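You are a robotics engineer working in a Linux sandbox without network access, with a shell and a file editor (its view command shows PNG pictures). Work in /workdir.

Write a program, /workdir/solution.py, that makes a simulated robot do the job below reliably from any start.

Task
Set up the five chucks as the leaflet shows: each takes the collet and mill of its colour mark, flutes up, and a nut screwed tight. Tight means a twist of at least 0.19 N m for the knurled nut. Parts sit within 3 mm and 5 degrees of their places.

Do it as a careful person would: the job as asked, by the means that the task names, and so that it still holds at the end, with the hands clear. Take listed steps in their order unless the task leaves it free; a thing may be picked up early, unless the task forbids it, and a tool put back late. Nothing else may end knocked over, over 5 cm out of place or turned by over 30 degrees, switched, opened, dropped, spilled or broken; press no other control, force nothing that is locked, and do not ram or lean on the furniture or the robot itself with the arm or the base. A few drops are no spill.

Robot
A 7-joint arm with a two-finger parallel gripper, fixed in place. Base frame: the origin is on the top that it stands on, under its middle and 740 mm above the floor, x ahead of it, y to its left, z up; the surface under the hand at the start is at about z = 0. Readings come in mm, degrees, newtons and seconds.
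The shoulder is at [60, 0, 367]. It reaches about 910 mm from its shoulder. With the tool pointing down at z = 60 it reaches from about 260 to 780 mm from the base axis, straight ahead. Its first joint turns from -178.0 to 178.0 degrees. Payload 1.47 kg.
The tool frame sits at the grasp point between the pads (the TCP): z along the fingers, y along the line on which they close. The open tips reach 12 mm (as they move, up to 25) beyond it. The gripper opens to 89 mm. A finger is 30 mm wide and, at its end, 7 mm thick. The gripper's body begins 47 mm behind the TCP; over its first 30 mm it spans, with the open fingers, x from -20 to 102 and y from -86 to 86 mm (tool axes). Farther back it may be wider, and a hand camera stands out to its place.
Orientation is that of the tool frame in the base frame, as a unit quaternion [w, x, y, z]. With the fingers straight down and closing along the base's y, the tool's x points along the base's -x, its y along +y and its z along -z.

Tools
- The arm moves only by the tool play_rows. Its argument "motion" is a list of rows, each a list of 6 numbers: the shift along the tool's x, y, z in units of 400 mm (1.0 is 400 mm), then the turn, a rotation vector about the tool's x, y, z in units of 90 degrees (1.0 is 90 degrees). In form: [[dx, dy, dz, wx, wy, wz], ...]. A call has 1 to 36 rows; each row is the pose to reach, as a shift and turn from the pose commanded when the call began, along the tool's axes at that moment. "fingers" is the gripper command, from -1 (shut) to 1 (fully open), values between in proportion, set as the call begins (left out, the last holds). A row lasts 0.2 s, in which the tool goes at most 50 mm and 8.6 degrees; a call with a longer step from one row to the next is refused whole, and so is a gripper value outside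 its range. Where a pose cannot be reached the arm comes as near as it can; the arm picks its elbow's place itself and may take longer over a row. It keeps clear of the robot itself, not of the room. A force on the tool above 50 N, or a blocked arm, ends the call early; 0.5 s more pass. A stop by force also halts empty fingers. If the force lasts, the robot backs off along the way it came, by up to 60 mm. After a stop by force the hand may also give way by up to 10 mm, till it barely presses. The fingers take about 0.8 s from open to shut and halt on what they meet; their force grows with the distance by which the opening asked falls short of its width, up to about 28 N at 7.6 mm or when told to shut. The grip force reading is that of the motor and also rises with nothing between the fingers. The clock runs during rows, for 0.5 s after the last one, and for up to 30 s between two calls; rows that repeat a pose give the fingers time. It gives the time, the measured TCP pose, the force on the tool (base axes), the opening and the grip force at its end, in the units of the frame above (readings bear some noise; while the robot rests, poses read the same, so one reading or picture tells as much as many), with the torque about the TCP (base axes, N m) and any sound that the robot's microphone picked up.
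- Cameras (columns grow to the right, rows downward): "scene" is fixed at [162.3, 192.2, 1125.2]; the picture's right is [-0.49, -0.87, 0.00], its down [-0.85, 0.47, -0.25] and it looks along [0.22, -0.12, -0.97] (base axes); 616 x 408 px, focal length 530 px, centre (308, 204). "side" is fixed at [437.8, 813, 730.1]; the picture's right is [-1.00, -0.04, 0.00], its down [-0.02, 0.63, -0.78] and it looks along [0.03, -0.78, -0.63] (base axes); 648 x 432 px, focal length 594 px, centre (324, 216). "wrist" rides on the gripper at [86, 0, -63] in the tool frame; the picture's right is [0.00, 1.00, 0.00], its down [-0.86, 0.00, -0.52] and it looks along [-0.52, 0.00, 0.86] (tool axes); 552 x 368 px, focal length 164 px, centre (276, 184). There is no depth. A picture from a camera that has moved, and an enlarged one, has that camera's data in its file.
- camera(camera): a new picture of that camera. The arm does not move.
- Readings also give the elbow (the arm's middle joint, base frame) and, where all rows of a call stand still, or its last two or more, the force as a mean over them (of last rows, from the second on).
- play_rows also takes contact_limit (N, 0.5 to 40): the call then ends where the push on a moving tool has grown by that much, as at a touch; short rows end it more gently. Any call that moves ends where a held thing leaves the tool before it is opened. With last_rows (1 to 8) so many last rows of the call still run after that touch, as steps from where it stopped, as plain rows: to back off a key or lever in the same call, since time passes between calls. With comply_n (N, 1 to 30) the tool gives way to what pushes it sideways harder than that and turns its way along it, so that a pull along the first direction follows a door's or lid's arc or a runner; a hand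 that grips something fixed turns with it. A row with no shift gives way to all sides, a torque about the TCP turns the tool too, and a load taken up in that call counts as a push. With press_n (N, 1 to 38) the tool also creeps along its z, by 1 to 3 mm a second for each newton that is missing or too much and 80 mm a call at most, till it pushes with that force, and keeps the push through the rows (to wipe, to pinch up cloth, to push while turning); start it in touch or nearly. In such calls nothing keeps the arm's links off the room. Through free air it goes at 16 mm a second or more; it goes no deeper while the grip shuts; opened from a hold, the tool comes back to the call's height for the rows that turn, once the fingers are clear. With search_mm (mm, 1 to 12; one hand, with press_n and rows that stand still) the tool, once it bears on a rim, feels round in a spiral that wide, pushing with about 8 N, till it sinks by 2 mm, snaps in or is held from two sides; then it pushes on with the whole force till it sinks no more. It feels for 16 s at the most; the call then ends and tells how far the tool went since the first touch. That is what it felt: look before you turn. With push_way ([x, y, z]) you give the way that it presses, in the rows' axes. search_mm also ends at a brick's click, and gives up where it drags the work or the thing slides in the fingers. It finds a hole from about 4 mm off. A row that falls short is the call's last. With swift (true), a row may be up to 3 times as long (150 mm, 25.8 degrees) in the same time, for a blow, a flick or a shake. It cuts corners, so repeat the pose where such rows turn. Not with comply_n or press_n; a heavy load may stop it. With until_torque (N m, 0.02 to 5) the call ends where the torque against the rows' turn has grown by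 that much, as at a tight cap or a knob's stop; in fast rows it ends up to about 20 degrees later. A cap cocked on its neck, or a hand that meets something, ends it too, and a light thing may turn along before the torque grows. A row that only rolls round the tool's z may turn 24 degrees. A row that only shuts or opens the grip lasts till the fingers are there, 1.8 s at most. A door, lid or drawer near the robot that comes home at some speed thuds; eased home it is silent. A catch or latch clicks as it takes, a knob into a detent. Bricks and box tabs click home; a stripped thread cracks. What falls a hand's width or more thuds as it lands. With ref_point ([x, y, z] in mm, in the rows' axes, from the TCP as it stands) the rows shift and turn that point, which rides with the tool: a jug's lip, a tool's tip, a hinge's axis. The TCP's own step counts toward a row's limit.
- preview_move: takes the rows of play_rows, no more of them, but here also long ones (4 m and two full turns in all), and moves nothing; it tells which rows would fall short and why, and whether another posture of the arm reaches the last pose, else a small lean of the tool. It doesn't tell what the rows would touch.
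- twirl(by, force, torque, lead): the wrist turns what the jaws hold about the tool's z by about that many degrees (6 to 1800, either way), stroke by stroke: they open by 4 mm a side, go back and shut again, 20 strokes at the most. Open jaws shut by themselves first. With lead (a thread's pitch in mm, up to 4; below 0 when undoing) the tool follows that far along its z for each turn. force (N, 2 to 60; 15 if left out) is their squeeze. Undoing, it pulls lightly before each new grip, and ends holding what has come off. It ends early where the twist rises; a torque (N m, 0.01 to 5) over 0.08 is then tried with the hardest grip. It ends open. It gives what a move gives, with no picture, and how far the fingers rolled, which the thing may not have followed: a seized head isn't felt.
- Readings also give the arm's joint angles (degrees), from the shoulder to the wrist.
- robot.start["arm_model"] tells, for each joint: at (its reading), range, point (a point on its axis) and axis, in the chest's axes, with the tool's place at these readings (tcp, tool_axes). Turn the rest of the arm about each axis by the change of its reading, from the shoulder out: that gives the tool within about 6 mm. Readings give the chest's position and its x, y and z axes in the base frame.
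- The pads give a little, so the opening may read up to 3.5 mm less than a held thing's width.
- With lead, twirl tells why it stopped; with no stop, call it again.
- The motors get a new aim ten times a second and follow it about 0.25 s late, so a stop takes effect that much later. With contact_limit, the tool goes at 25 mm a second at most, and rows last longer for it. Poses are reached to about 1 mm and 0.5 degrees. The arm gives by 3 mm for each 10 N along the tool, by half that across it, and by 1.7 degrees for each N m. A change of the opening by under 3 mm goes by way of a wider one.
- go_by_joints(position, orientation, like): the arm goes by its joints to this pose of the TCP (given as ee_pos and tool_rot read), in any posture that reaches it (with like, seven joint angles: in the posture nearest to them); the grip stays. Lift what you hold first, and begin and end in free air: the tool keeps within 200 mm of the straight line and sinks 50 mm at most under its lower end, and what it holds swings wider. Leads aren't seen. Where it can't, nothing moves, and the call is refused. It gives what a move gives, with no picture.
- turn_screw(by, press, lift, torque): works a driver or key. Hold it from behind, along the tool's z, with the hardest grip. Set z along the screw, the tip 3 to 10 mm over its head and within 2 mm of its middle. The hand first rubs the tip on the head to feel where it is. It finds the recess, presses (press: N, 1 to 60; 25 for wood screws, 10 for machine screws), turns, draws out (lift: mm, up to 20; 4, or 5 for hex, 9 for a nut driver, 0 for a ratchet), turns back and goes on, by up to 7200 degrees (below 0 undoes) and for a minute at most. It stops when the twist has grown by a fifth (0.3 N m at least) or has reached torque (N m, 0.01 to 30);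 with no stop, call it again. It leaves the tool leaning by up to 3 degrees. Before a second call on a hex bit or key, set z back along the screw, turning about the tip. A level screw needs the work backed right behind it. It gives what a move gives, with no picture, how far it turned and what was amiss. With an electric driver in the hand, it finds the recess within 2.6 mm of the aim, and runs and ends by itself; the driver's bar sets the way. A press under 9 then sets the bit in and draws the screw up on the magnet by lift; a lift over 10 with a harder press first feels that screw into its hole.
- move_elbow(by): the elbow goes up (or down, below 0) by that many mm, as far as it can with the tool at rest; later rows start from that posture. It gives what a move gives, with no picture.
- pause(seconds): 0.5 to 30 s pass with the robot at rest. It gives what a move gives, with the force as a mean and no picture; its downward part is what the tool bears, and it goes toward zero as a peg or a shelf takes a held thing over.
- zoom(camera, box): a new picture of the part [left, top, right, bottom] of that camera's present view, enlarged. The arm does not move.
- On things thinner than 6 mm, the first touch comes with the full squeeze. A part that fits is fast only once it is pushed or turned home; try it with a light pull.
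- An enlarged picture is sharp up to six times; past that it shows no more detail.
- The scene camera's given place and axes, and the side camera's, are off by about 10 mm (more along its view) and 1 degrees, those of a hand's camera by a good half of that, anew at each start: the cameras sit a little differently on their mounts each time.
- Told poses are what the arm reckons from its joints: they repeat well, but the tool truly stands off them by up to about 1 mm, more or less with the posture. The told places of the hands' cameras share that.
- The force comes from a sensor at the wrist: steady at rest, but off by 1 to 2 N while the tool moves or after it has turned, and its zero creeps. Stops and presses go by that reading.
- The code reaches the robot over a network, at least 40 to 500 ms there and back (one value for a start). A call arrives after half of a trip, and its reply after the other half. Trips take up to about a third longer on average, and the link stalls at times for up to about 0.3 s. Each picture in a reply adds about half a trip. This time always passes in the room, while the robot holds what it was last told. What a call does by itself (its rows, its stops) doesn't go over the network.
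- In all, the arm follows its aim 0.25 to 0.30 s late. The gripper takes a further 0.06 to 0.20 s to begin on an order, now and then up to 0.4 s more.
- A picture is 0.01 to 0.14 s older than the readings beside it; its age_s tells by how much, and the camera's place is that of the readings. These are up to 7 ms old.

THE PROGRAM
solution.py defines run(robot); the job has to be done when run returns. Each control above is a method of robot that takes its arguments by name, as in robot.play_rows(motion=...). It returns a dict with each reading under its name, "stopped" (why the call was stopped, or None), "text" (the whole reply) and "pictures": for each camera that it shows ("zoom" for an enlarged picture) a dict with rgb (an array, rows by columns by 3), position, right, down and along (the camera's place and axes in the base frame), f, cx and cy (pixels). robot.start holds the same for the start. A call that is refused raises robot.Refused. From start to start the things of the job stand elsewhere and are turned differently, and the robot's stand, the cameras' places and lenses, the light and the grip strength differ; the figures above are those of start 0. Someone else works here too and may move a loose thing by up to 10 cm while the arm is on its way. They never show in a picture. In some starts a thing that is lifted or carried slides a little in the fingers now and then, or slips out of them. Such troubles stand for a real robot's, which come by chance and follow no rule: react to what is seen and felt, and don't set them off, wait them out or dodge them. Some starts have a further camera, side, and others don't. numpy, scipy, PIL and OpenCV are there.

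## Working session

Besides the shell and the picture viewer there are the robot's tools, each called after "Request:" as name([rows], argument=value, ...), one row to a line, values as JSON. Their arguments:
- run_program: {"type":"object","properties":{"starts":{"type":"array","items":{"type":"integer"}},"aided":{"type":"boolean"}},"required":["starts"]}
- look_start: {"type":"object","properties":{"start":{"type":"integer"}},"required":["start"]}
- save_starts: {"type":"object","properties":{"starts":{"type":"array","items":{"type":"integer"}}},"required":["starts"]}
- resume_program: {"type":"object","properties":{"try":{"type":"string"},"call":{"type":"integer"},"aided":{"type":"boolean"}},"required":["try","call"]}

Start 0 reads:
time: 0.0
ee_pos: [377.7, -265.1, 319.4]
tool_rot: [0.0, 0.0, 1.0, 0.0]
force: [0.0, 0.0, 0.0]
wrist_torque: [0.0, 0.0, 0.0]
opening: 88.8
grasp_force: 0.0
joint angles: [-47.1, -10.1, 6.9, 129.1, 1.4, 61.0, 139.0]
elbow: [64.0, 3.9, 664.9]
chest position: [-0.1, 0.0, 367.2]
chest axes: [[1.0, 0.0002, 0.0], [-0.0002, 1.0, 0.0], [0.0, 0.0, 1.0]]
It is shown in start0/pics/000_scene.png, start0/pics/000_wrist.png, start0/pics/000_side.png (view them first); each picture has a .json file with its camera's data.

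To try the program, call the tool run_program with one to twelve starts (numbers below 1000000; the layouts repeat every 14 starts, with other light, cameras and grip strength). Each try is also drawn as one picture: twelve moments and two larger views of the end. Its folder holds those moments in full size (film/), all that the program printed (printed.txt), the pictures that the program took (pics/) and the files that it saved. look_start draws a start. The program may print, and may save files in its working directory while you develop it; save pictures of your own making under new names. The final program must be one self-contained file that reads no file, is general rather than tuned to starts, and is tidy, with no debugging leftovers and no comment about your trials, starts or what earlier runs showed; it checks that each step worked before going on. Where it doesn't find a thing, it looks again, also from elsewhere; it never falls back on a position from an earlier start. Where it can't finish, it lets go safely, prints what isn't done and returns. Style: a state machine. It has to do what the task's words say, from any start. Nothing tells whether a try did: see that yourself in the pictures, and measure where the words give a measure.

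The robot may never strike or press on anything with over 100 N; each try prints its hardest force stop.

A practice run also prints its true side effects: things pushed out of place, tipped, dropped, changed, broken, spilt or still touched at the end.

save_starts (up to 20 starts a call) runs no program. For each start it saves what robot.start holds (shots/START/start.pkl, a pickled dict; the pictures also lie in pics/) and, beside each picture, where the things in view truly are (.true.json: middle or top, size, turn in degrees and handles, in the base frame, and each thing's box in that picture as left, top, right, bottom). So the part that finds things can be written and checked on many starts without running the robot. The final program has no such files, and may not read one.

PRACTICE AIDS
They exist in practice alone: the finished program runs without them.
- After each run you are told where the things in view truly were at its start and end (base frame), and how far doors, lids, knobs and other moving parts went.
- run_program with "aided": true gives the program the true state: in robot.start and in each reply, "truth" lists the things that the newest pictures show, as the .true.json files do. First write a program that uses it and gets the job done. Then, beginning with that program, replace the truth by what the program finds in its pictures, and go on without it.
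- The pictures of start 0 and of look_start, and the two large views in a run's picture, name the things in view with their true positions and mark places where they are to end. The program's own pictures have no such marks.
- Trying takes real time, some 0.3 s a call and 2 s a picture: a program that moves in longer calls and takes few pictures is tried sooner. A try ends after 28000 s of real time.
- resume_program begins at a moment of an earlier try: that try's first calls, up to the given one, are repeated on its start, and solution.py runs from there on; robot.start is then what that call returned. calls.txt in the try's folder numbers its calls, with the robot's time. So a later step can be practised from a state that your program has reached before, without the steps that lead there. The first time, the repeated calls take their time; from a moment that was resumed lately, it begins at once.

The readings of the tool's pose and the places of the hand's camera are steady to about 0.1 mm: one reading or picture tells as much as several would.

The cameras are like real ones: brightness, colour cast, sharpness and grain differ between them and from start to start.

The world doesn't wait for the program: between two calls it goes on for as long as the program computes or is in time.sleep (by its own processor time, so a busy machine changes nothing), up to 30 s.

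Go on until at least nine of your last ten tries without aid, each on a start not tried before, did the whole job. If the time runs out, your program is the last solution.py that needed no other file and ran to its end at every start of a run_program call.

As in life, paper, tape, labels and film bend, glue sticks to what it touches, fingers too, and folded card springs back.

```bash
cd /workdir && ls -laR . | head -50 && cat start0/pics/*.json && nproc && free -g && python3 -c "import cv2, scipy, numpy; print(cv2.__version__, scipy.__version__, numpy.__version__)"
```

```text
.:
total 16
drwxr-xr-x  4 agent agent 4096 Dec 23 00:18 .
drwxr-xr-x 22 root  root  4096 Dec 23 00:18 ..
drwxr-xr-x  2 agent agent 4096 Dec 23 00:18 pics
drwxr-xr-x  3 agent agent 4096 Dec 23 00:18 start0

./pics:
total 8
drwxr-xr-x 2 agent agent 4096 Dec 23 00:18 .
drwxr-xr-x 4 agent agent 4096 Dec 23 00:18 ..

./start0:
total 12
drwxr-xr-x 3 agent agent 4096 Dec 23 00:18 .
drwxr-xr-x 4 agent agent 4096 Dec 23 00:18 ..
drwxr-xr-x 2 agent agent 4096 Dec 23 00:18 pics

./start0/pics:
total 1300
drwxr-xr-x 2 agent agent   4096 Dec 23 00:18 .
drwxr-xr-x 3 agent agent   4096 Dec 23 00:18 ..
-rw-r--r-- 1 agent agent    197 Jan  1  1970 000_scene.json
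-rw-r--r-- 1 agent agent 423712 Jan  1  1970 000_scene.png
-rw-r--r-- 1 agent agent    196 Jan  1  1970 000_side.json
-rw-r--r-- 1 agent agent 542329 Jan  1  1970 000_side.png
-rw-r--r-- 1 agent agent    194 Jan  1  1970 000_wrist.json
-rw-r--r-- 1 agent agent 336699 Jan  1  1970 000_wrist.png
{"position": [162.3, 192.2, 1125.2], "right": [-0.4851, -0.8745, 0.0], "down": [-0.8466, 0.4696, -0.2506], "along": [0.2191, -0.1215, -0.9681], "f": 529.6, "cx": 308.0, "cy": 204.0, "age_s": 0.045}{"position": [437.8, 813.0, 730.1], "right": [-0.9992, -0.0396, 0.0], "down": [-0.0249, 0.6292, -0.7768], "along": [0.0308, -0.7762, -0.6297], "f": 593.5, "cx": 324.0, "cy": 216.0, "age_s": 0.051}{"position": [292.0, -263.9, 382.8], "right": [-0.0001, 1.0, -0.001], "down": [0.8558, 0.0006, 0.5174], "along": [0.5174, -0.0008, -0.8558], "f": 163.9, "cx": 276.0, "cy": 184.0, "age_s": 0.037}2
               total        used        free      shared  buff/cache   available
Mem:               3           0           3           0           0           3
Swap:              0           0           0
4.12.0 1.16.1 2.3.5
```

View /workdir/start0/pics/000_scene.png

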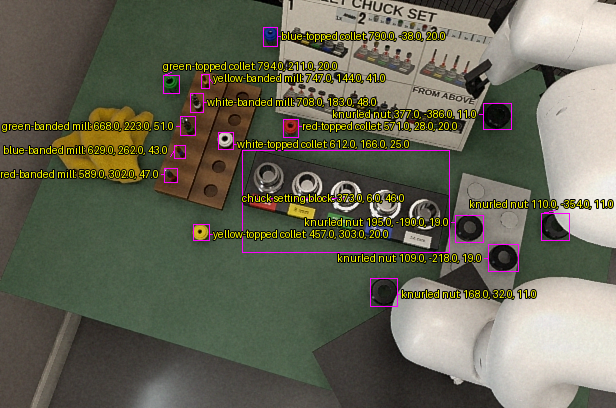

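View /workdir/start0/pics/000_wrist.png

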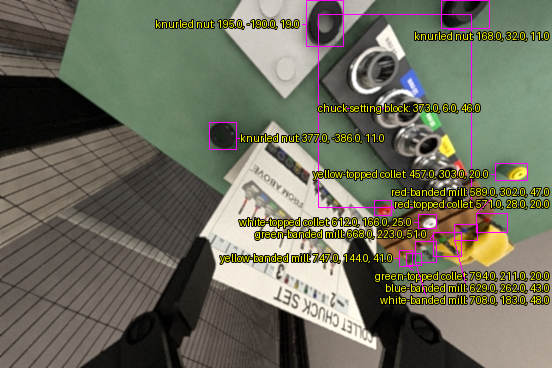

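View /workdir/start0/pics/000_side.png

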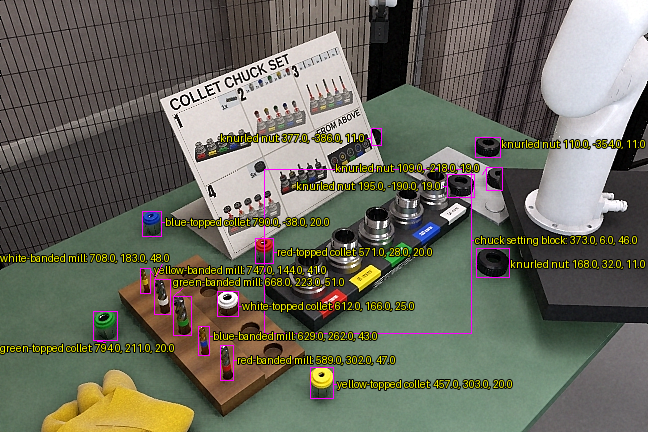

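Request:
save_starts(starts=[0,1,2,3,4,5,6,7,8,9,10,11,12,13,14,15,16,17,18,19])

```text
shots/0: start.pkl, pics/000_scene.true.json, pics/000_wrist.true.json, pics/000_side.true.json
shots/1: start.pkl, pics/000_scene.true.json, pics/000_wrist.true.json, pics/000_side.true.json
shots/2: start.pkl, pics/000_scene.true.json, pics/000_wrist.true.json, pics/000_side.true.json
shots/3: start.pkl, pics/000_scene.true.json, pics/000_wrist.true.json, pics/000_side.true.json
shots/4: start.pkl, pics/000_scene.true.json, pics/000_wrist.true.json, pics/000_side.true.json
shots/5: start.pkl, pics/000_scene.true.json, pics/000_wrist.true.json, pics/000_side.true.json
shots/6: start.pkl, pics/000_scene.true.json, pics/000_wrist.true.json, pics/000_side.true.json
shots/7: start.pkl, pics/000_scene.true.json, pics/000_wrist.true.json, pics/000_side.true.json
shots/8: start.pkl, pics/000_scene.true.json, pics/000_wrist.true.json, pics/000_side.true.json
shots/9: start.pkl, pics/000_scene.true.json, pics/000_wrist.true.json, pics/000_side.true.json
shots/10: start.pkl, pics/000_scene.true.json, pics/000_wrist.true.json, pics/000_side.true.json
shots/11: start.pkl, pics/000_scene.true.json, pics/000_wrist.true.json, pics/000_side.true.json
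shots/12: start.pkl, pics/000_scene.true.json, pics/000_wrist.true.json, pics/000_side.true.json
shots/13: start.pkl, pics/000_scene.true.json, pics/000_wrist.true.json, pics/000_side.true.json
shots/14: start.pkl, pics/000_scene.true.json, pics/000_wrist.true.json, pics/000_side.true.json
shots/15: start.pkl, pics/000_scene.true.json, pics/000_wrist.true.json, pics/000_side.true.json
shots/16: start.pkl, pics/000_scene.true.json, pics/000_wrist.true.json, pics/000_side.true.json
shots/17: start.pkl, pics/000_scene.true.json, pics/000_wrist.true.json, pics/000_side.true.json
shots/18: start.pkl, pics/000_scene.true.json, pics/000_wrist.true.json, pics/000_side.true.json
shots/19: start.pkl, pics/000_scene.true.json, pics/000_wrist.true.json, pics/000_side.true.json
```

```bash
cd /workdir && ls shots shots/0 shots/0/pics && cat shots/0/pics/*scene.true.json && python3 -c "
import pickle
d=pickle.load(open('shots/0/start.pkl','rb'))
for k,v in d.items():
    if k!='pictures': print(k,v)
for k,v in d['pictures'].items():
    print(k,{a:(b if a!='rgb' else b.shape) for a,b in v.items()})
"; pip list 2>/dev/null
```

```text
shots:
0
1
10
11
12
13
14
15
16
17
18
19
2
3
4
5
6
7
8
9

shots/0:
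pics
start.pkl

shots/0/pics:
000_scene.json
000_scene.png
000_scene.true.json
000_side.json
000_side.png
000_side.true.json
000_wrist.json
000_wrist.png
000_wrist.true.json
{"time_s": 0.0, "things": [{"name": "chuck setting block", "centre": [373.0, 6.0, 46.0], "size": [420.0, 120.0, 92.0], "yaw": -133.0, "tilt": 0, "foot_top_z": [0.0, 92.0], "box": [242, 150, 449, 252]}, {"name": "red-topped collet", "centre": [571.0, 28.0, 20.0], "size": [32.0, 32.0, 40.0], "yaw": 145.0, "tilt": 0, "foot_top_z": [0.0, 40.0], "box": [283, 119, 298, 137]}, {"name": "red-banded mill", "centre": [589.0, 302.0, 47.0], "size": [12.0, 12.0, 83.0], "yaw": -135.0, "tilt": 0, "foot_top_z": [5.0, 88.0], "box": [164, 168, 177, 182]}, {"name": "yellow-topped collet", "centre": [457.0, 303.0, 20.0], "size": [32.0, 32.0, 40.0], "yaw": 76.0, "tilt": 0, "foot_top_z": [0.0, 40.0], "box": [193, 224, 209, 240]}, {"name": "yellow-banded mill", "centre": [747.0, 144.0, 41.0], "size": [8.0, 8.0, 72.0], "yaw": -135.0, "tilt": 0, "foot_top_z": [5.0, 77.0], "box": [201, 74, 209, 88]}, {"name": "green-topped collet", "centre": [794.0, 211.0, 20.0], "size": [32.0, 32.0, 40.0], "yaw": -36.0, "tilt": 0, "foot_top_z": [0.0, 40.0], "box": [163, 75, 179, 93]}, {"name": "green-banded mill", "centre": [668.0, 223.0, 51.0], "size": [16.0, 16.0, 92.0], "yaw": -135.0, "tilt": 0, "foot_top_z": [5.0, 97.0], "box": [180, 116, 195, 135]}, {"name": "blue-topped collet", "centre": [790.0, -38.0, 20.0], "size": [32.0, 32.0, 40.0], "yaw": -59.0, "tilt": 0, "foot_top_z": [0.0, 40.0], "box": [263, 27, 277, 46]}, {"name": "blue-banded mill", "centre": [629.0, 262.0, 43.0], "size": [10.0, 10.0, 76.0], "yaw": -135.0, "tilt": 0, "foot_top_z": [5.0, 81.0], "box": [174, 145, 185, 158]}, {"name": "white-topped collet", "centre": [612.0, 166.0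, 25.0], "size": [32.0, 32.0, 40.0], "yaw": -135.0, "tilt": 0, "foot_top_z": [5.0, 45.0], "box": [218, 132, 233, 149]}, {"name": "white-banded mill", "centre": [708.0, 183.0, 48.0], "size": [14.0, 14.0, 86.0], "yaw": -135.0, "tilt": 0, "foot_top_z": [5.0, 91.0], "box": [190, 93, 203, 112]}, {"name": "knurled nut", "centre": [168.0, 32.0, 11.0], "size": [54.0, 54.0, 22.0], "yaw": -116.0, "tilt": 0, "foot_top_z": [0.0, 22.0], "box": [370, 278, 397, 306]}, {"name": "knurled nut", "centre": [109.0, -218.0, 19.0], "size": [54.0, 54.0, 22.0], "yaw": -135.0, "tilt": 0, "foot_top_z": [8.0, 30.0], "box": [488, 244, 518, 271]}, {"name": "knurled nut", "centre": [195.0, -190.0, 19.0], "size": [54.0, 54.0, 22.0], "yaw": -135.0, "tilt": 0, "foot_top_z": [8.0, 30.0], "box": [455, 215, 483, 242]}, {"name": "knurled nut", "centre": [110.0, -354.0, 11.0], "size": [54.0, 54.0, 22.0], "yaw": 79.0, "tilt": 0, "foot_top_z": [0.0, 22.0], "box": [541, 213, 569, 240]}, {"name": "knurled nut", "centre": [377.0, -386.0, 11.0], "size": [54.0, 54.0, 22.0], "yaw": -98.0, "tilt": 0, "foot_top_z": [0.0, 22.0], "box": [483, 103, 511, 129]}]}stopped None
text time: 0.0
ee_pos: [377.7, -265.1, 319.4]
tool_rot: [0.0, 0.0, 1.0, 0.0]
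force: [0.0, 0.0, 0.0]
wrist_torque: [0.0, 0.0, 0.0]
opening: 88.8
grasp_force: 0.0
joint angles: [-47.1, -10.1, 6.9, 129.1, 1.4, 61.0, 139.0]
elbow: [64.0, 3.9, 664.9]
chest position: [-0.1, 0.0, 367.2]
chest axes: [[1.0, 0.0002, 0.0], [-0.0002, 1.0, 0.0], [0.0, 0.0, 1.0]]
time 0.0
ee_pos [377.7, -265.1, 319.4]
tool_rot [0.0, 0.0, 1.0, 0.0]
force [0.0, 0.0, 0.0]
wrist_torque [0.0, 0.0, 0.0]
opening 88.8
grasp_force 0.0
joint angles [-47.1, -10.1, 6.9, 129.1, 1.4, 61.0, 139.0]
elbow [64.0, 3.9, 664.9]
chest position [-0.1, 0.0, 367.2]
chest axes [[1.0, 0.0002, 0.0], [-0.0002, 1.0, 0.0], [0.0, 0.0, 1.0]]
arm_model {'at': [-47.08, -10.12, 6.87, 129.08, 1.37, 60.96, 139.01], 'range': [[-175.0, 175.0], [-116.0, 118.0], [-175.0, 175.0], [-3.0, 181.0], [-175.0, 175.0], [-95.0, 178.0], [-175.0, 175.0]], 'point': [[60.0, 0.0, 0.0], [60.0, 0.0, 0.0], [24.9, 37.7, 288.5], [64.5, 4.4, 297.6], [320.1, -215.3, 199.2], [320.1, -215.3, 199.2], [377.5, -265.2, 102.2]], 'axis': [[0.0, 0.0, 1.0], [0.7323, 0.6809, 0.0], [-0.1196, 0.1287, 0.9844], [0.6469, 0.7623, -0.021], [0.66, -0.5735, -0.4853], [0.6559, 0.7549, -0.0001], [0.0, -0.0002, -1.0]], 'slides': [False, False, False, False, False, False, False], 'tcp': [377.5, -265.2, -47.6], 'tool_axes': [[-1.0, 0.0, 0.0], [0.0, 1.0, -0.0002], [0.0, -0.0002, -1.0]]}
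scene {'position': array([ 162.3,  192.2, 1125.2]), 'right': array([-0.4851, -0.8745,  0.    ]), 'down': array([-0.8466,  0.4696, -0.2506]), 'along': array([ 0.2191, -0.1215, -0.9681]), 'f': 529.6, 'cx': 308.0, 'cy': 204.0, 'age_s': 0.045, 'rgb': (408, 616, 3)}
wrist {'position': array([ 292. , -263.9,  382.8]), 'right': array([-1.e-04,  1.e+00, -1.e-03]), 'down': array([8.558e-01, 6.000e-04, 5.174e-01]), 'along': array([ 5.174e-01, -8.000e-04, -8.558e-01]), 'f': 163.9, 'cx': 276.0, 'cy': 184.0, 'age_s': 0.037, 'rgb': (368, 552, 3)}
side {'position': array([437.8, 813. , 730.1]), 'right': array([-0.9992, -0.0396,  0.    ]), 'down': array([-0.0249,  0.6292, -0.7768]), 'along': array([ 0.0308, -0.7762, -0.6297]), 'f': 593.5, 'cx': 324.0, 'cy': 216.0, 'age_s': 0.051, 'rgb': (432, 648, 3)}
```

```bash
cd /workdir && mkdir -p dev view && cat > dev/mont.py <<'E'
import pickle,cv2,numpy as np,sys
def mont(ims,cols,w=None,h=None):
    w=w or max(i.shape[1] for i in ims); h=h or max(i.shape[0] for i in ims)
    rows=(len(ims)+cols-1)//cols
    M=np.zeros((rows*h,cols*w,3),np.uint8)
    for k,i in enumerate(ims):
        i=i[:h,:w]
        M[(k//cols)*h:(k//cols)*h+i.shape[0],(k%cols)*w:(k%cols)*w+i.shape[1]]=i
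    return M
if __name__=='__main__':
    for n,rg in enumerate([range(0,6),range(6,12),range(12,18)]):
        ims=[]
        for s in rg:
            d=pickle.load(open(f'shots/{s}/start.pkl','rb'))
            ims.append(d['pictures']['scene']['rgb'][:,:,::-1])
        cv2.imwrite(f'view/sc{n}.png',mont(ims,2))
E
python3 dev/mont.py; python3 -c "
import pickle,json,numpy as np
for s in range(20):
    d=pickle.load(open(f'shots/{s}/start.pkl','rb'))
    print(s,d['ee_pos'],d['tool_rot'],d['joint angles'],d['chest position'])
    for k,p in d['pictures'].items(): print('   ',k,p['position'],p['along'],p['f'],p['rgb'].shape)
"
cat > solution.py <<'E'
import numpy as np
def run(robot):
    for box in ([150,20,400,270],[160,85,260,185],[230,60,330,160],[290,45,390,145],[190,150,300,260],[260,130,360,230],[310,100,400,190]):
        r=robot.zoom(camera='side',box=box)
        print(r['text'],{k:(v if k!='rgb' else v.shape) for k,v in r['pictures']['zoom'].items()})
    for box in ([260,220,400,330],[360,160,500,270],[80,250,260,400],[420,130,530,290]):
        r=robot.zoom(camera='side',box=box)
    for box in ([240,140,350,230],[350,160,460,260],[150,60,270,220],[440,170,580,290],[0,0,616,408]):
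        r=robot.zoom(camera='scene',box=box)
        print(r['text'],{k:(v if k!='rgb' else v.shape) for k,v in r['pictures']['zoom'].items()})
    r=robot.zoom(camera='wrist',box=[330,20,430,120])
    print(r['text'],{k:(v if k!='rgb' else v.shape) for k,v in r['pictures']['zoom'].items()})
    print([a for a in dir(robot) if not a.startswith('_')])
E
```

```text
0 [377.7, -265.1, 319.4] [0.0, 0.0, 1.0, 0.0] [-47.1, -10.1, 6.9, 129.1, 1.4, 61.0, 139.0] [-0.1, 0.0, 367.2]
    scene [ 162.3  192.2 1125.2] [ 0.2191 -0.1215 -0.9681] 529.6 (408, 616, 3)
    wrist [ 292.  -263.9  382.8] [ 5.174e-01 -8.000e-04 -8.558e-01] 163.9 (368, 552, 3)
    side [437.8 813.  730.1] [ 0.0308 -0.7762 -0.6297] 593.5 (432, 648, 3)
1 [506.3, -169.2, 282.1] [0.0, 0.0, 1.0, 0.001] [0.8, 4.5, -22.1, 119.7, 2.1, 56.2, 157.6] [-0.1, 0.0, 367.1]
    scene [ 407.8 -134.6 1195.6] [-0.0268  0.1623 -0.9864] 354.1 (408, 616, 3)
    wrist [ 421.2 -169.   345.5] [ 5.185e-01  8.000e-04 -8.551e-01] 163.9 (368, 552, 3)
    side [ 358.1  925.3 1202.7] [ 0.0724 -0.6433 -0.7622] 593.5 (432, 648, 3)
2 [456.9, 71.9, 359.1] [-0.001, 0.001, 1.0, 0.0] [92.3, -43.1, -63.8, 123.3, -38.3, 81.5, -137.0] [0.2, -0.1, 366.9]
    scene [ 354.8 -488.5 1107.3] [-0.0141  0.3324 -0.943 ] 514.9 (408, 616, 3)
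    wrist [370.3  73.2 422.5] [ 0.517  -0.0015 -0.856 ] 163.9 (368, 552, 3)
    side [868.6 230.8 899. ] [-0.3426 -0.4223 -0.8392] 463.1 (432, 648, 3)
3 [421.1, -200.9, 350.7] [0.0, 0.0, 1.0, 0.0] [-54.8, -12.7, 23.8, 125.3, 5.5, 66.5, 146.2] [0.1, -0.0, 366.9]
    scene [ 310.6  359.  1093. ] [ 0.1553 -0.1986 -0.9677] 343.4 (408, 616, 3)
    wrist [ 334.8 -199.8  414.2] [ 0.5163 -0.0011 -0.8564] 163.9 (368, 552, 3)
    side [1076.1  -55.   800.1] [-0.6591  0.1066 -0.7445] 401.4 (432, 648, 3)
4 [459.1, -59.9, 372.3] [0.0, 0.0, 1.0, 0.0] [-95.2, -49.2, 63.2, 120.8, 42.6, 87.6, 134.8] [-0.1, -0.3, 367.0]
    scene [ 276.   569.2 1441.6] [ 0.1636 -0.2626 -0.9509] 500.2 (408, 616, 3)
    wrist [374.3 -60.6 435.9] [ 5.171e-01 -7.000e-04 -8.560e-01] 163.9 (368, 552, 3)
    side [409.3 859.6 840. ] [ 0.1267 -0.6696 -0.7318] 428.9 (432, 648, 3)
5 [418.4, 8.2, 323.6] [0.0, 0.0, 1.0, 0.0] [76.0, -50.2, -59.2, 135.4, -42.1, 79.7, -141.9] [-0.1, -0.1, 367.0]
    scene [ 511.1  130.6 1208.3] [-0.0605 -0.0625 -0.9962] 345.9 (408, 616, 3)
    wrist [331.6   6.9 387.2] [ 0.5172  0.0019 -0.8559] 163.9 (368, 552, 3)
    side [ 455.3  816.6 1328.7] [-0.0026 -0.5361 -0.8442] 593.5 (432, 648, 3)
6 [460.4, -51.8, 370.9] [0.0, -0.002, 1.0, -0.001] [-95.3, -51.2, 63.3, 120.8, 44.1, 88.8, 134.6] [-0.0, -0.0, 366.9]
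    scene [ 122.9  217.  1158.7] [ 0.2743 -0.15   -0.9499] 418.7 (408, 616, 3)
    wrist [375.1 -51.3 434.5] [ 0.5163 -0.0017 -0.8564] 163.9 (368, 552, 3)
    side [347.7 854.3 803.6] [ 0.1456 -0.7307 -0.667 ] 590.1 (432, 648, 3)
7 [461.2, -43.6, 264.7] [0.001, -0.001, 1.0, -0.001] [79.0, -43.8, -75.6, 133.2, -46.3, 68.4, -150.4] [-0.1, -0.0, 366.9]
    scene [ 242.   432.9 1100. ] [ 0.2022 -0.3252 -0.9238] 429.6 (408, 616, 3)
    wrist [375.4 -44.5 327.6] [ 0.5199 -0.0021 -0.8542] 163.9 (368, 552, 3)
    side [1102.  -111.2  816.2] [-0.6611  0.2004 -0.7231] 515.8 (432, 648, 3)
8 [405.5, -297.1, 307.9] [0.0, 0.001, 1.0, 0.0] [-43.5, -1.5, 2.8, 121.9, 0.1, 59.5, 139.3] [-0.0, 0.1, 367.0]
    scene [ -69.5 -438.9 1144.1] [ 0.2763  0.019  -0.9609] 459.5 (408, 616, 3)
    wrist [ 318.2 -296.7  371.2] [ 5.173e-01  8.000e-04 -8.558e-01] 163.9 (368, 552, 3)
    side [-359.8 -931.3  736.6] [ 0.6043  0.5401 -0.5858] 539.4 (432, 648, 3)
9 [473.2, 247.8, 308.4] [0.001, 0.0, 1.0, 0.0] [14.7, 3.5, 16.6, 116.2, -1.2, 60.4, -148.2] [0.1, -0.1, 367.0]
    scene [ 394.1 -235.3 1142.8] [ 0.0392  0.2325 -0.9718] 335.3 (408, 616, 3)
    wrist [388.1 247.9 371.7] [ 0.5186  0.     -0.8551] 163.9 (368, 552, 3)
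    side [411.5 752.5 840.6] [ 0.0666 -0.6788 -0.7313] 444.2 (432, 648, 3)
10 [369.4, 101.7, 380.7] [0.0, 0.0, 1.0, 0.0] [70.3, -41.4, -39.3, 134.5, -25.1, 80.7, -136.9] [-0.0, 0.0, 367.0]
    scene [ 352.8 -137.  1178.9] [ 0.0476  0.1391 -0.9891] 332.3 (408, 616, 3)
    wrist [282.4 101.4 444. ] [ 5.173e-01  4.000e-04 -8.559e-01] 163.9 (368, 552, 3)
    side [366.9 792.3 824.1] [ 0.0911 -0.7225 -0.6853] 505.0 (432, 648, 3)
11 [514.6, 1.7, 376.2] [0.0, 0.0, 1.0, 0.0] [92.9, -35.6, -74.6, 111.6, -34.7, 81.1, -152.3] [0.1, 0.1, 367.0]
    scene [ 108.   342.6 1170.1] [ 0.2108 -0.1833 -0.9602] 531.2 (408, 616, 3)
    wrist [429.6   1.4 439.8] [ 5.164e-01 -2.000e-04 -8.563e-01] 163.9 (368, 552, 3)
    side [1296.6  -67.6 1190.6] [-0.6311  0.0691 -0.7726] 593.5 (432, 648, 3)
12 [272.6, 320.0, 296.6] [-0.001, 0.001, 1.0, 0.0] [50.8, -14.3, 5.3, 137.1, 1.6, 57.2, -124.8] [0.1, -0.2, 367.0]
    scene [ 312.5  122.1 1174.9] [ 0.0523 -0.0784 -0.9955] 348.4 (408, 616, 3)
    wrist [185.8 321.  359.9] [ 5.160e-01 -8.000e-04 -8.565e-01] 163.9 (368, 552, 3)
    side [518.4 729.2 868.5] [-0.0286 -0.6416 -0.7665] 391.6 (432, 648, 3)
13 [129.3, -352.9, 364.2] [-0.001, 0.0, 1.0, 0.0] [-85.7, -22.8, 6.0, 133.0, 2.4, 69.7, 99.0] [-0.0, 0.1, 367.2]
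    scene [ 473.2  114.7 1111.6] [-0.0248 -0.2761 -0.9608] 378.5 (408, 616, 3)
    wrist [  42.2 -352.5  427.9] [ 5.164e-01 -6.000e-04 -8.563e-01] 163.9 (368, 552, 3)
    side [903.  339.7 762.6] [-0.4661 -0.5536 -0.6902] 423.5 (432, 648, 3)
14 [460.6, -48.1, 315.6] [0.0, -0.001, 1.0, 0.0] [-93.7, -51.0, 68.8, 127.7, 47.3, 80.6, 134.6] [0.1, 0.0, 367.0]
    scene [ 148.4  267.7 1104.9] [ 0.2003 -0.2118 -0.9566] 425.4 (408, 616, 3)
    wrist [374.6 -48.9 378.9] [ 0.5184  0.0009 -0.8552] 163.9 (368, 552, 3)
    side [1038.2    1.7  865.3] [-0.6101  0.0119 -0.7922] 459.0 (432, 648, 3)
15 [405.6, -222.8, 376.3] [0.0, 0.0, 1.0, 0.0] [-55.1, -13.7, 20.2, 122.2, 4.9, 70.7, 143.0] [0.1, -0.0, 367.2]
    scene [ 215.   401.7 1128.1] [ 0.1507 -0.3131 -0.9377] 379.1 (408, 616, 3)
    wrist [ 319.6 -221.6  439.9] [ 5.17e-01  6.00e-04 -8.56e-01] 163.9 (368, 552, 3)
    side [-217.1 -701.7  709.6] [ 0.5656  0.5435 -0.6203] 435.3 (432, 648, 3)
16 [160.8, -459.9, 364.8] [0.0, 0.0, 1.0, 0.0] [-78.9, -1.1, 1.2, 111.9, 0.0, 69.2, 102.4] [0.1, 0.0, 367.1]
    scene [ 371.8   81.6 1140.3] [ 0.0027 -0.2017 -0.9794] 543.2 (408, 616, 3)
    wrist [  74.9 -460.8  428.2] [ 0.5169 -0.0019 -0.856 ] 163.9 (368, 552, 3)
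    side [918.4 336.7 783.1] [-0.4499 -0.5827 -0.6768] 439.0 (432, 648, 3)
17 [454.2, 88.9, 326.5] [0.0, 0.0, 1.0, -0.001] [91.7, -38.3, -66.2, 127.7, -36.3, 73.7, -137.3] [-0.0, -0.1, 367.0]
    scene [ 299.3  332.6 1101.4] [ 0.1662 -0.1642 -0.9723] 349.5 (408, 616, 3)
    wrist [368.6  90.2 389.9] [ 0.5176 -0.0013 -0.8556] 163.9 (368, 552, 3)
    side [1115.2   74.5  756.7] [-0.7074  0.0052 -0.7068] 424.6 (432, 648, 3)
18 [377.3, 314.6, 378.5] [0.0, 0.0, 1.0, 0.0] [36.9, -6.0, 7.5, 115.0, 0.8, 71.0, -136.0] [-0.2, -0.1, 367.0]
    scene [ 504.7  -35.  1153.2] [-0.056   0.1957 -0.9791] 346.1 (408, 616, 3)
    wrist [290.7 313.5 441.8] [ 5.161e-01  6.000e-04 -8.565e-01] 163.9 (368, 552, 3)
    side [ 295.   616.1 1425.6] [ 0.1487 -0.2982 -0.9428] 520.9 (432, 648, 3)
19 [459.9, -175.3, 347.4] [0.0, 0.0, 1.0, 0.0] [-57.9, -8.3, 32.5, 121.2, 4.9, 65.9, 152.4] [0.1, -0.1, 366.9]
    scene [ 274.8  556.5 1479.1] [ 0.1119 -0.3192 -0.9411] 560.5 (408, 616, 3)
    wrist [ 373.9 -176.6  410.8] [ 5.166e-01 -4.000e-04 -8.562e-01] 163.9 (368, 552, 3)
    side [-265.4 -596.1  786.1] [ 0.5311  0.5154 -0.6725] 429.6 (432, 648, 3)
```

Request:
run_program(starts=[0])

```text
start 0: the program ran to its end; ended at 4 s after 17 calls; force stops 0; side effects: none; picture: runs/002_start0/film.png
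truly, at the start (base frame, mm): chuck setting block middle [373.0, 6.0, 46.0], turned -133.0 degrees; red-topped collet middle [571.0, 28.0, 20.0], turned 145.0 degrees; red-banded mill middle [589.0, 302.0, 47.0], turned -135.0 degrees; yellow-topped collet middle [457.0, 303.0, 20.0], turned 76.0 degrees; yellow-banded mill middle [747.0, 144.0, 41.0], turned -135.0 degrees; green-topped collet middle [794.0, 211.0, 20.0], turned -36.0 degrees; green-banded mill middle [668.0, 223.0, 51.0], turned -135.0 degrees; blue-topped collet middle [790.0, -38.0, 20.0], turned -59.0 degrees; blue-banded mill middle [629.0, 262.0, 43.0], turned -135.0 degrees; white-topped collet middle [612.0, 166.0, 25.0], turned -135.0 degrees; white-banded mill middle [708.0, 183.0, 48.0], turned -135.0 degrees; knurled nut middle [168.0, 32.0, 11.0], turned -116.0 degrees; knurled nut middle [109.0, -218.0, 19.0], turned -135.0 degrees; knurled nut middle [195.0, -190.0, 19.0], turned -135.0 degrees; knurled nut middle [110.0, -354.0, 11.0], turned 79.0 degrees; knurled nut middle [377.0, -386.0, 11.0], turned -98.0 degrees
truly, at the end (base frame, mm): chuck setting block middle [373.0, 6.0, 46.0], turned -133.0 degrees; red-topped collet middle [571.0, 28.0, 20.0], turned 145.0 degrees; red-banded mill middle [589.0, 302.0, 47.0], turned -135.0 degrees; yellow-topped collet middle [457.0, 303.0, 20.0], turned 76.0 degrees; yellow-banded mill middle [747.0, 144.0, 41.0], turned -135.0 degrees; green-topped collet middle [794.0, 211.0, 20.0], turned -36.0 degrees; green-banded mill middle [668.0, 223.0, 51.0], turned -135.0 degrees; blue-topped collet middle [790.0, -38.0, 20.0], turned -59.0 degrees; blue-banded mill middle [629.0, 262.0, 43.0], turned -135.0 degrees; white-topped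 collet middle [612.0, 166.0, 25.0], turned -135.0 degrees; white-banded mill middle [708.0, 183.0, 48.0], turned -135.0 degrees; knurled nut middle [168.0, 32.0, 11.0], turned -116.0 degrees; knurled nut middle [109.0, -218.0, 19.0], turned -135.0 degrees; knurled nut middle [195.0, -190.0, 19.0], turned -135.0 degrees; knurled nut middle [110.0, -354.0, 11.0], turned 79.0 degrees; knurled nut middle [377.0, -386.0, 11.0], turned -98.0 degrees
.3, 'cy': 259.2, 'age_s': 0.046, 'rgb': (432, 648, 3)}
4.32 times; it has an f, cx and cy of its own {'position': array([437.8, 813. , 730.1]), 'right': array([-0.9992, -0.0396,  0.    ]), 'down': array([-0.0249,  0.6292, -0.7768]), 'along': array([ 0.0308, -0.7762, -0.6297]), 'f': 2563.7, 'cx': 384.5, 'cy': 371.5, 'age_s': 0.02, 'rgb': (432, 648, 3)}
4.80 times; it has an f, cx and cy of its own {'position': array([437.8, 813. , 730.1]), 'right': array([-0.9992, -0.0396,  0.    ]), 'down': array([-0.0249,  0.6292, -0.7768]), 'along': array([ 0.0308, -0.7762, -0.6297]), 'f': 2848.6, 'cx': 175.2, 'cy': 556.8, 'age_s': 0.047, 'rgb': (432, 648, 3)}
4.53 times; it has an f, cx and cy of its own {'position': array([ 162.3,  192.2, 1125.2]), 'right': array([-0.4851, -0.8745,  0.    ]), 'down': array([-0.8466,  0.4696, -0.2506]), 'along': array([ 0.2191, -0.1215, -0.9681]), 'f': 2400.9, 'cx': 366.9, 'cy': 290.1, 'age_s': 0.033, 'rgb': (408, 616, 3)}
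4.08 times; it has an f, cx and cy of its own {'position': array([ 162.3,  192.2, 1125.2]), 'right': array([-0.4851, -0.8745,  0.    ]), 'down': array([-0.8466,  0.4696, -0.2506]), 'along': array([ 0.2191, -0.1215, -0.9681]), 'f': 2160.8, 'cx': -87.8, 'cy': 179.5, 'age_s': 0.04, 'rgb': (408, 616, 3)}
2.55 times; it has an f, cx and cy of its own {'position': array([ 162.3,  192.2, 1125.2]), 'right': array([-0.4851, -0.8745,  0.    ]), 'down': array([-0.8466,  0.4696, -0.2506]), 'along': array([ 0.2191, -0.1215, -0.9681]), 'f': 1350.5, 'cx': 557.9, 'cy': 367.2, 'age_s': 0.023, 'rgb': (408, 616, 3)}
3.40 times; it has an f, cx and cy of its own {'position': array([ 162.3,  192.2, 1125.2]), 'right': array([-0.4851, -0.8745,  0.    ]), 'down': array([-0.8466,  0.4696, -0.2506]), 'along': array([ 0.2191, -0.1215, -0.9681]), 'f': 1800.7, 'cx': -378.8, 'cy': 115.6, 'age_s': 0.05, 'rgb': (408, 616, 3)}
1.00 times; it has an f, cx and cy of its own {'position': array([ 162.3,  192.2, 1125.2]), 'right': array([-0.4851, -0.8745,  0.    ]), 'down': array([-0.8466,  0.4696, -0.2506]), 'along': array([ 0.2191, -0.1215, -0.9681]), 'f': 529.6, 'cx': 308.0, 'cy': 204.0, 'age_s': 0.021, 'rgb': (408, 616, 3)}
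3.68 times; it has an f, cx and cy of its own {'position': array([ 291.9, -264. ,  382.8]), 'right': array([ 1.0e-04,  1.0e+00, -1.1e-03]), 'down': array([8.558e-01, 4.000e-04, 5.174e-01]), 'along': array([ 0.5174, -0.0009, -0.8558]), 'f': 603.3, 'cx': -106.7, 'cy': 603.5, 'age_s': 0.019, 'rgb': (368, 552, 3)}
['Refused', 'start']
```

View /workdir/view/sc0.png

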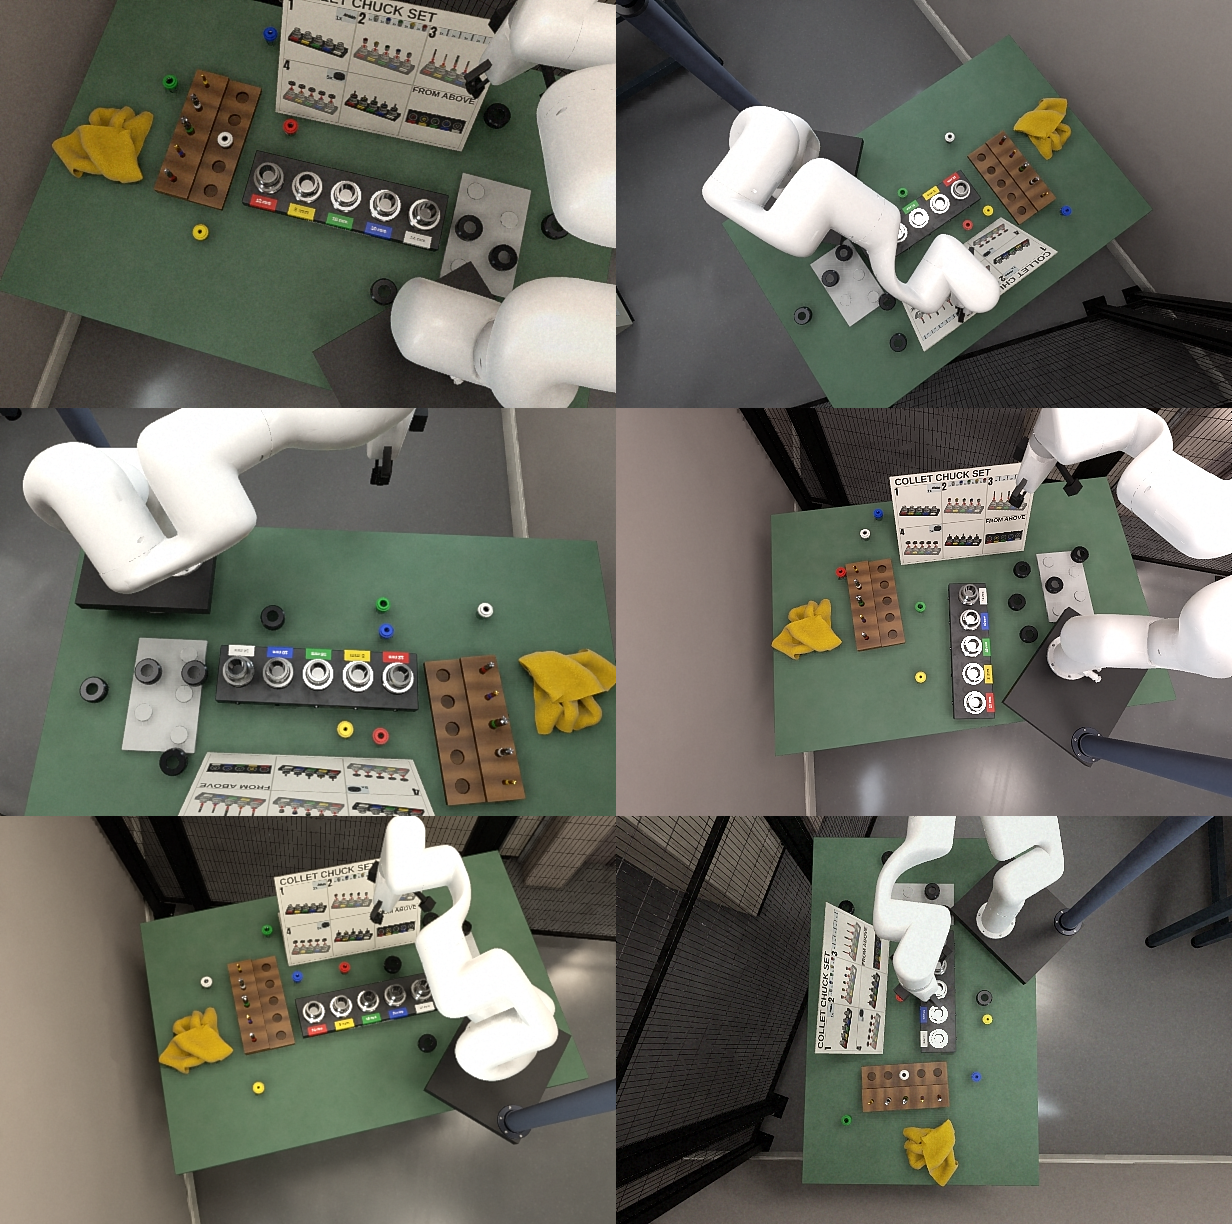

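```bash
cd /workdir && ls runs/002_start0 runs/002_start0/pics runs/002_start0/film; cat runs/002_start0/calls.txt; cat > dev/m.py <<'E'
import sys,cv2
sys.path.insert(0,'/workdir/dev')
from mont import mont
out=sys.argv[1]; cols=int(sys.argv[2])
ims=[]
for p in sys.argv[3:]:
    im=cv2.imread(p)
    cv2.putText(im,p.split('/')[-1][:-4],(3,12),cv2.FONT_HERSHEY_SIMPLEX,0.45,(255,0,255),1)
    ims.append(im)
cv2.imwrite('/workdir/view/'+out+'.png',mont(ims,cols))
E
python3 dev/m.py a 2 $(ls runs/002_start0/pics/*zoom*.png | head -6);python3 dev/m.py b 2 $(ls runs/002_start0/pics/*zoom*.png | sed -n 7,12p);python3 dev/m.py c 2 $(ls runs/002_start0/pics/*zoom*.png | sed -n 13,18p)
```

```text
runs/002_start0:
calls.txt
film
film.png
pics
printed.txt
solution.py

runs/002_start0/film:
00_0s.png
01_0s.png
02_0s.png
03_0s.png
04_0s.png
05_0s.png
06_4s.png
07_4s.png
08_4s.png
09_4s.png
10_4s.png
11_4s.png

runs/002_start0/pics:
000_scene.json
000_scene.png
000_side.json
000_side.png
000_wrist.json
000_wrist.png
001_zoom.json
001_zoom.png
002_zoom.json
002_zoom.png
003_zoom.json
003_zoom.png
004_zoom.json
004_zoom.png
005_zoom.json
005_zoom.png
006_zoom.json
006_zoom.png
007_zoom.json
007_zoom.png
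008_zoom.json
008_zoom.png
009_zoom.json
009_zoom.png
010_zoom.json
010_zoom.png
011_zoom.json
011_zoom.png
012_zoom.json
012_zoom.png
013_zoom.json
013_zoom.png
014_zoom.json
014_zoom.png
015_zoom.json
015_zoom.png
016_zoom.json
016_zoom.png
017_zoom.json
017_zoom.png
1 0.1 s zoom
2 0.4 s zoom
3 0.6 s zoom
4 0.9 s zoom
5 1.2 s zoom
6 1.4 s zoom
7 1.7 s zoom
8 1.9 s zoom
9 2.2 s zoom
10 2.4 s zoom
11 2.7 s zoom
12 3.0 s zoom
13 3.2 s zoom
14 3.4 s zoom
15 3.7 s zoom
16 4.0 s zoom
17 4.2 s zoom
```

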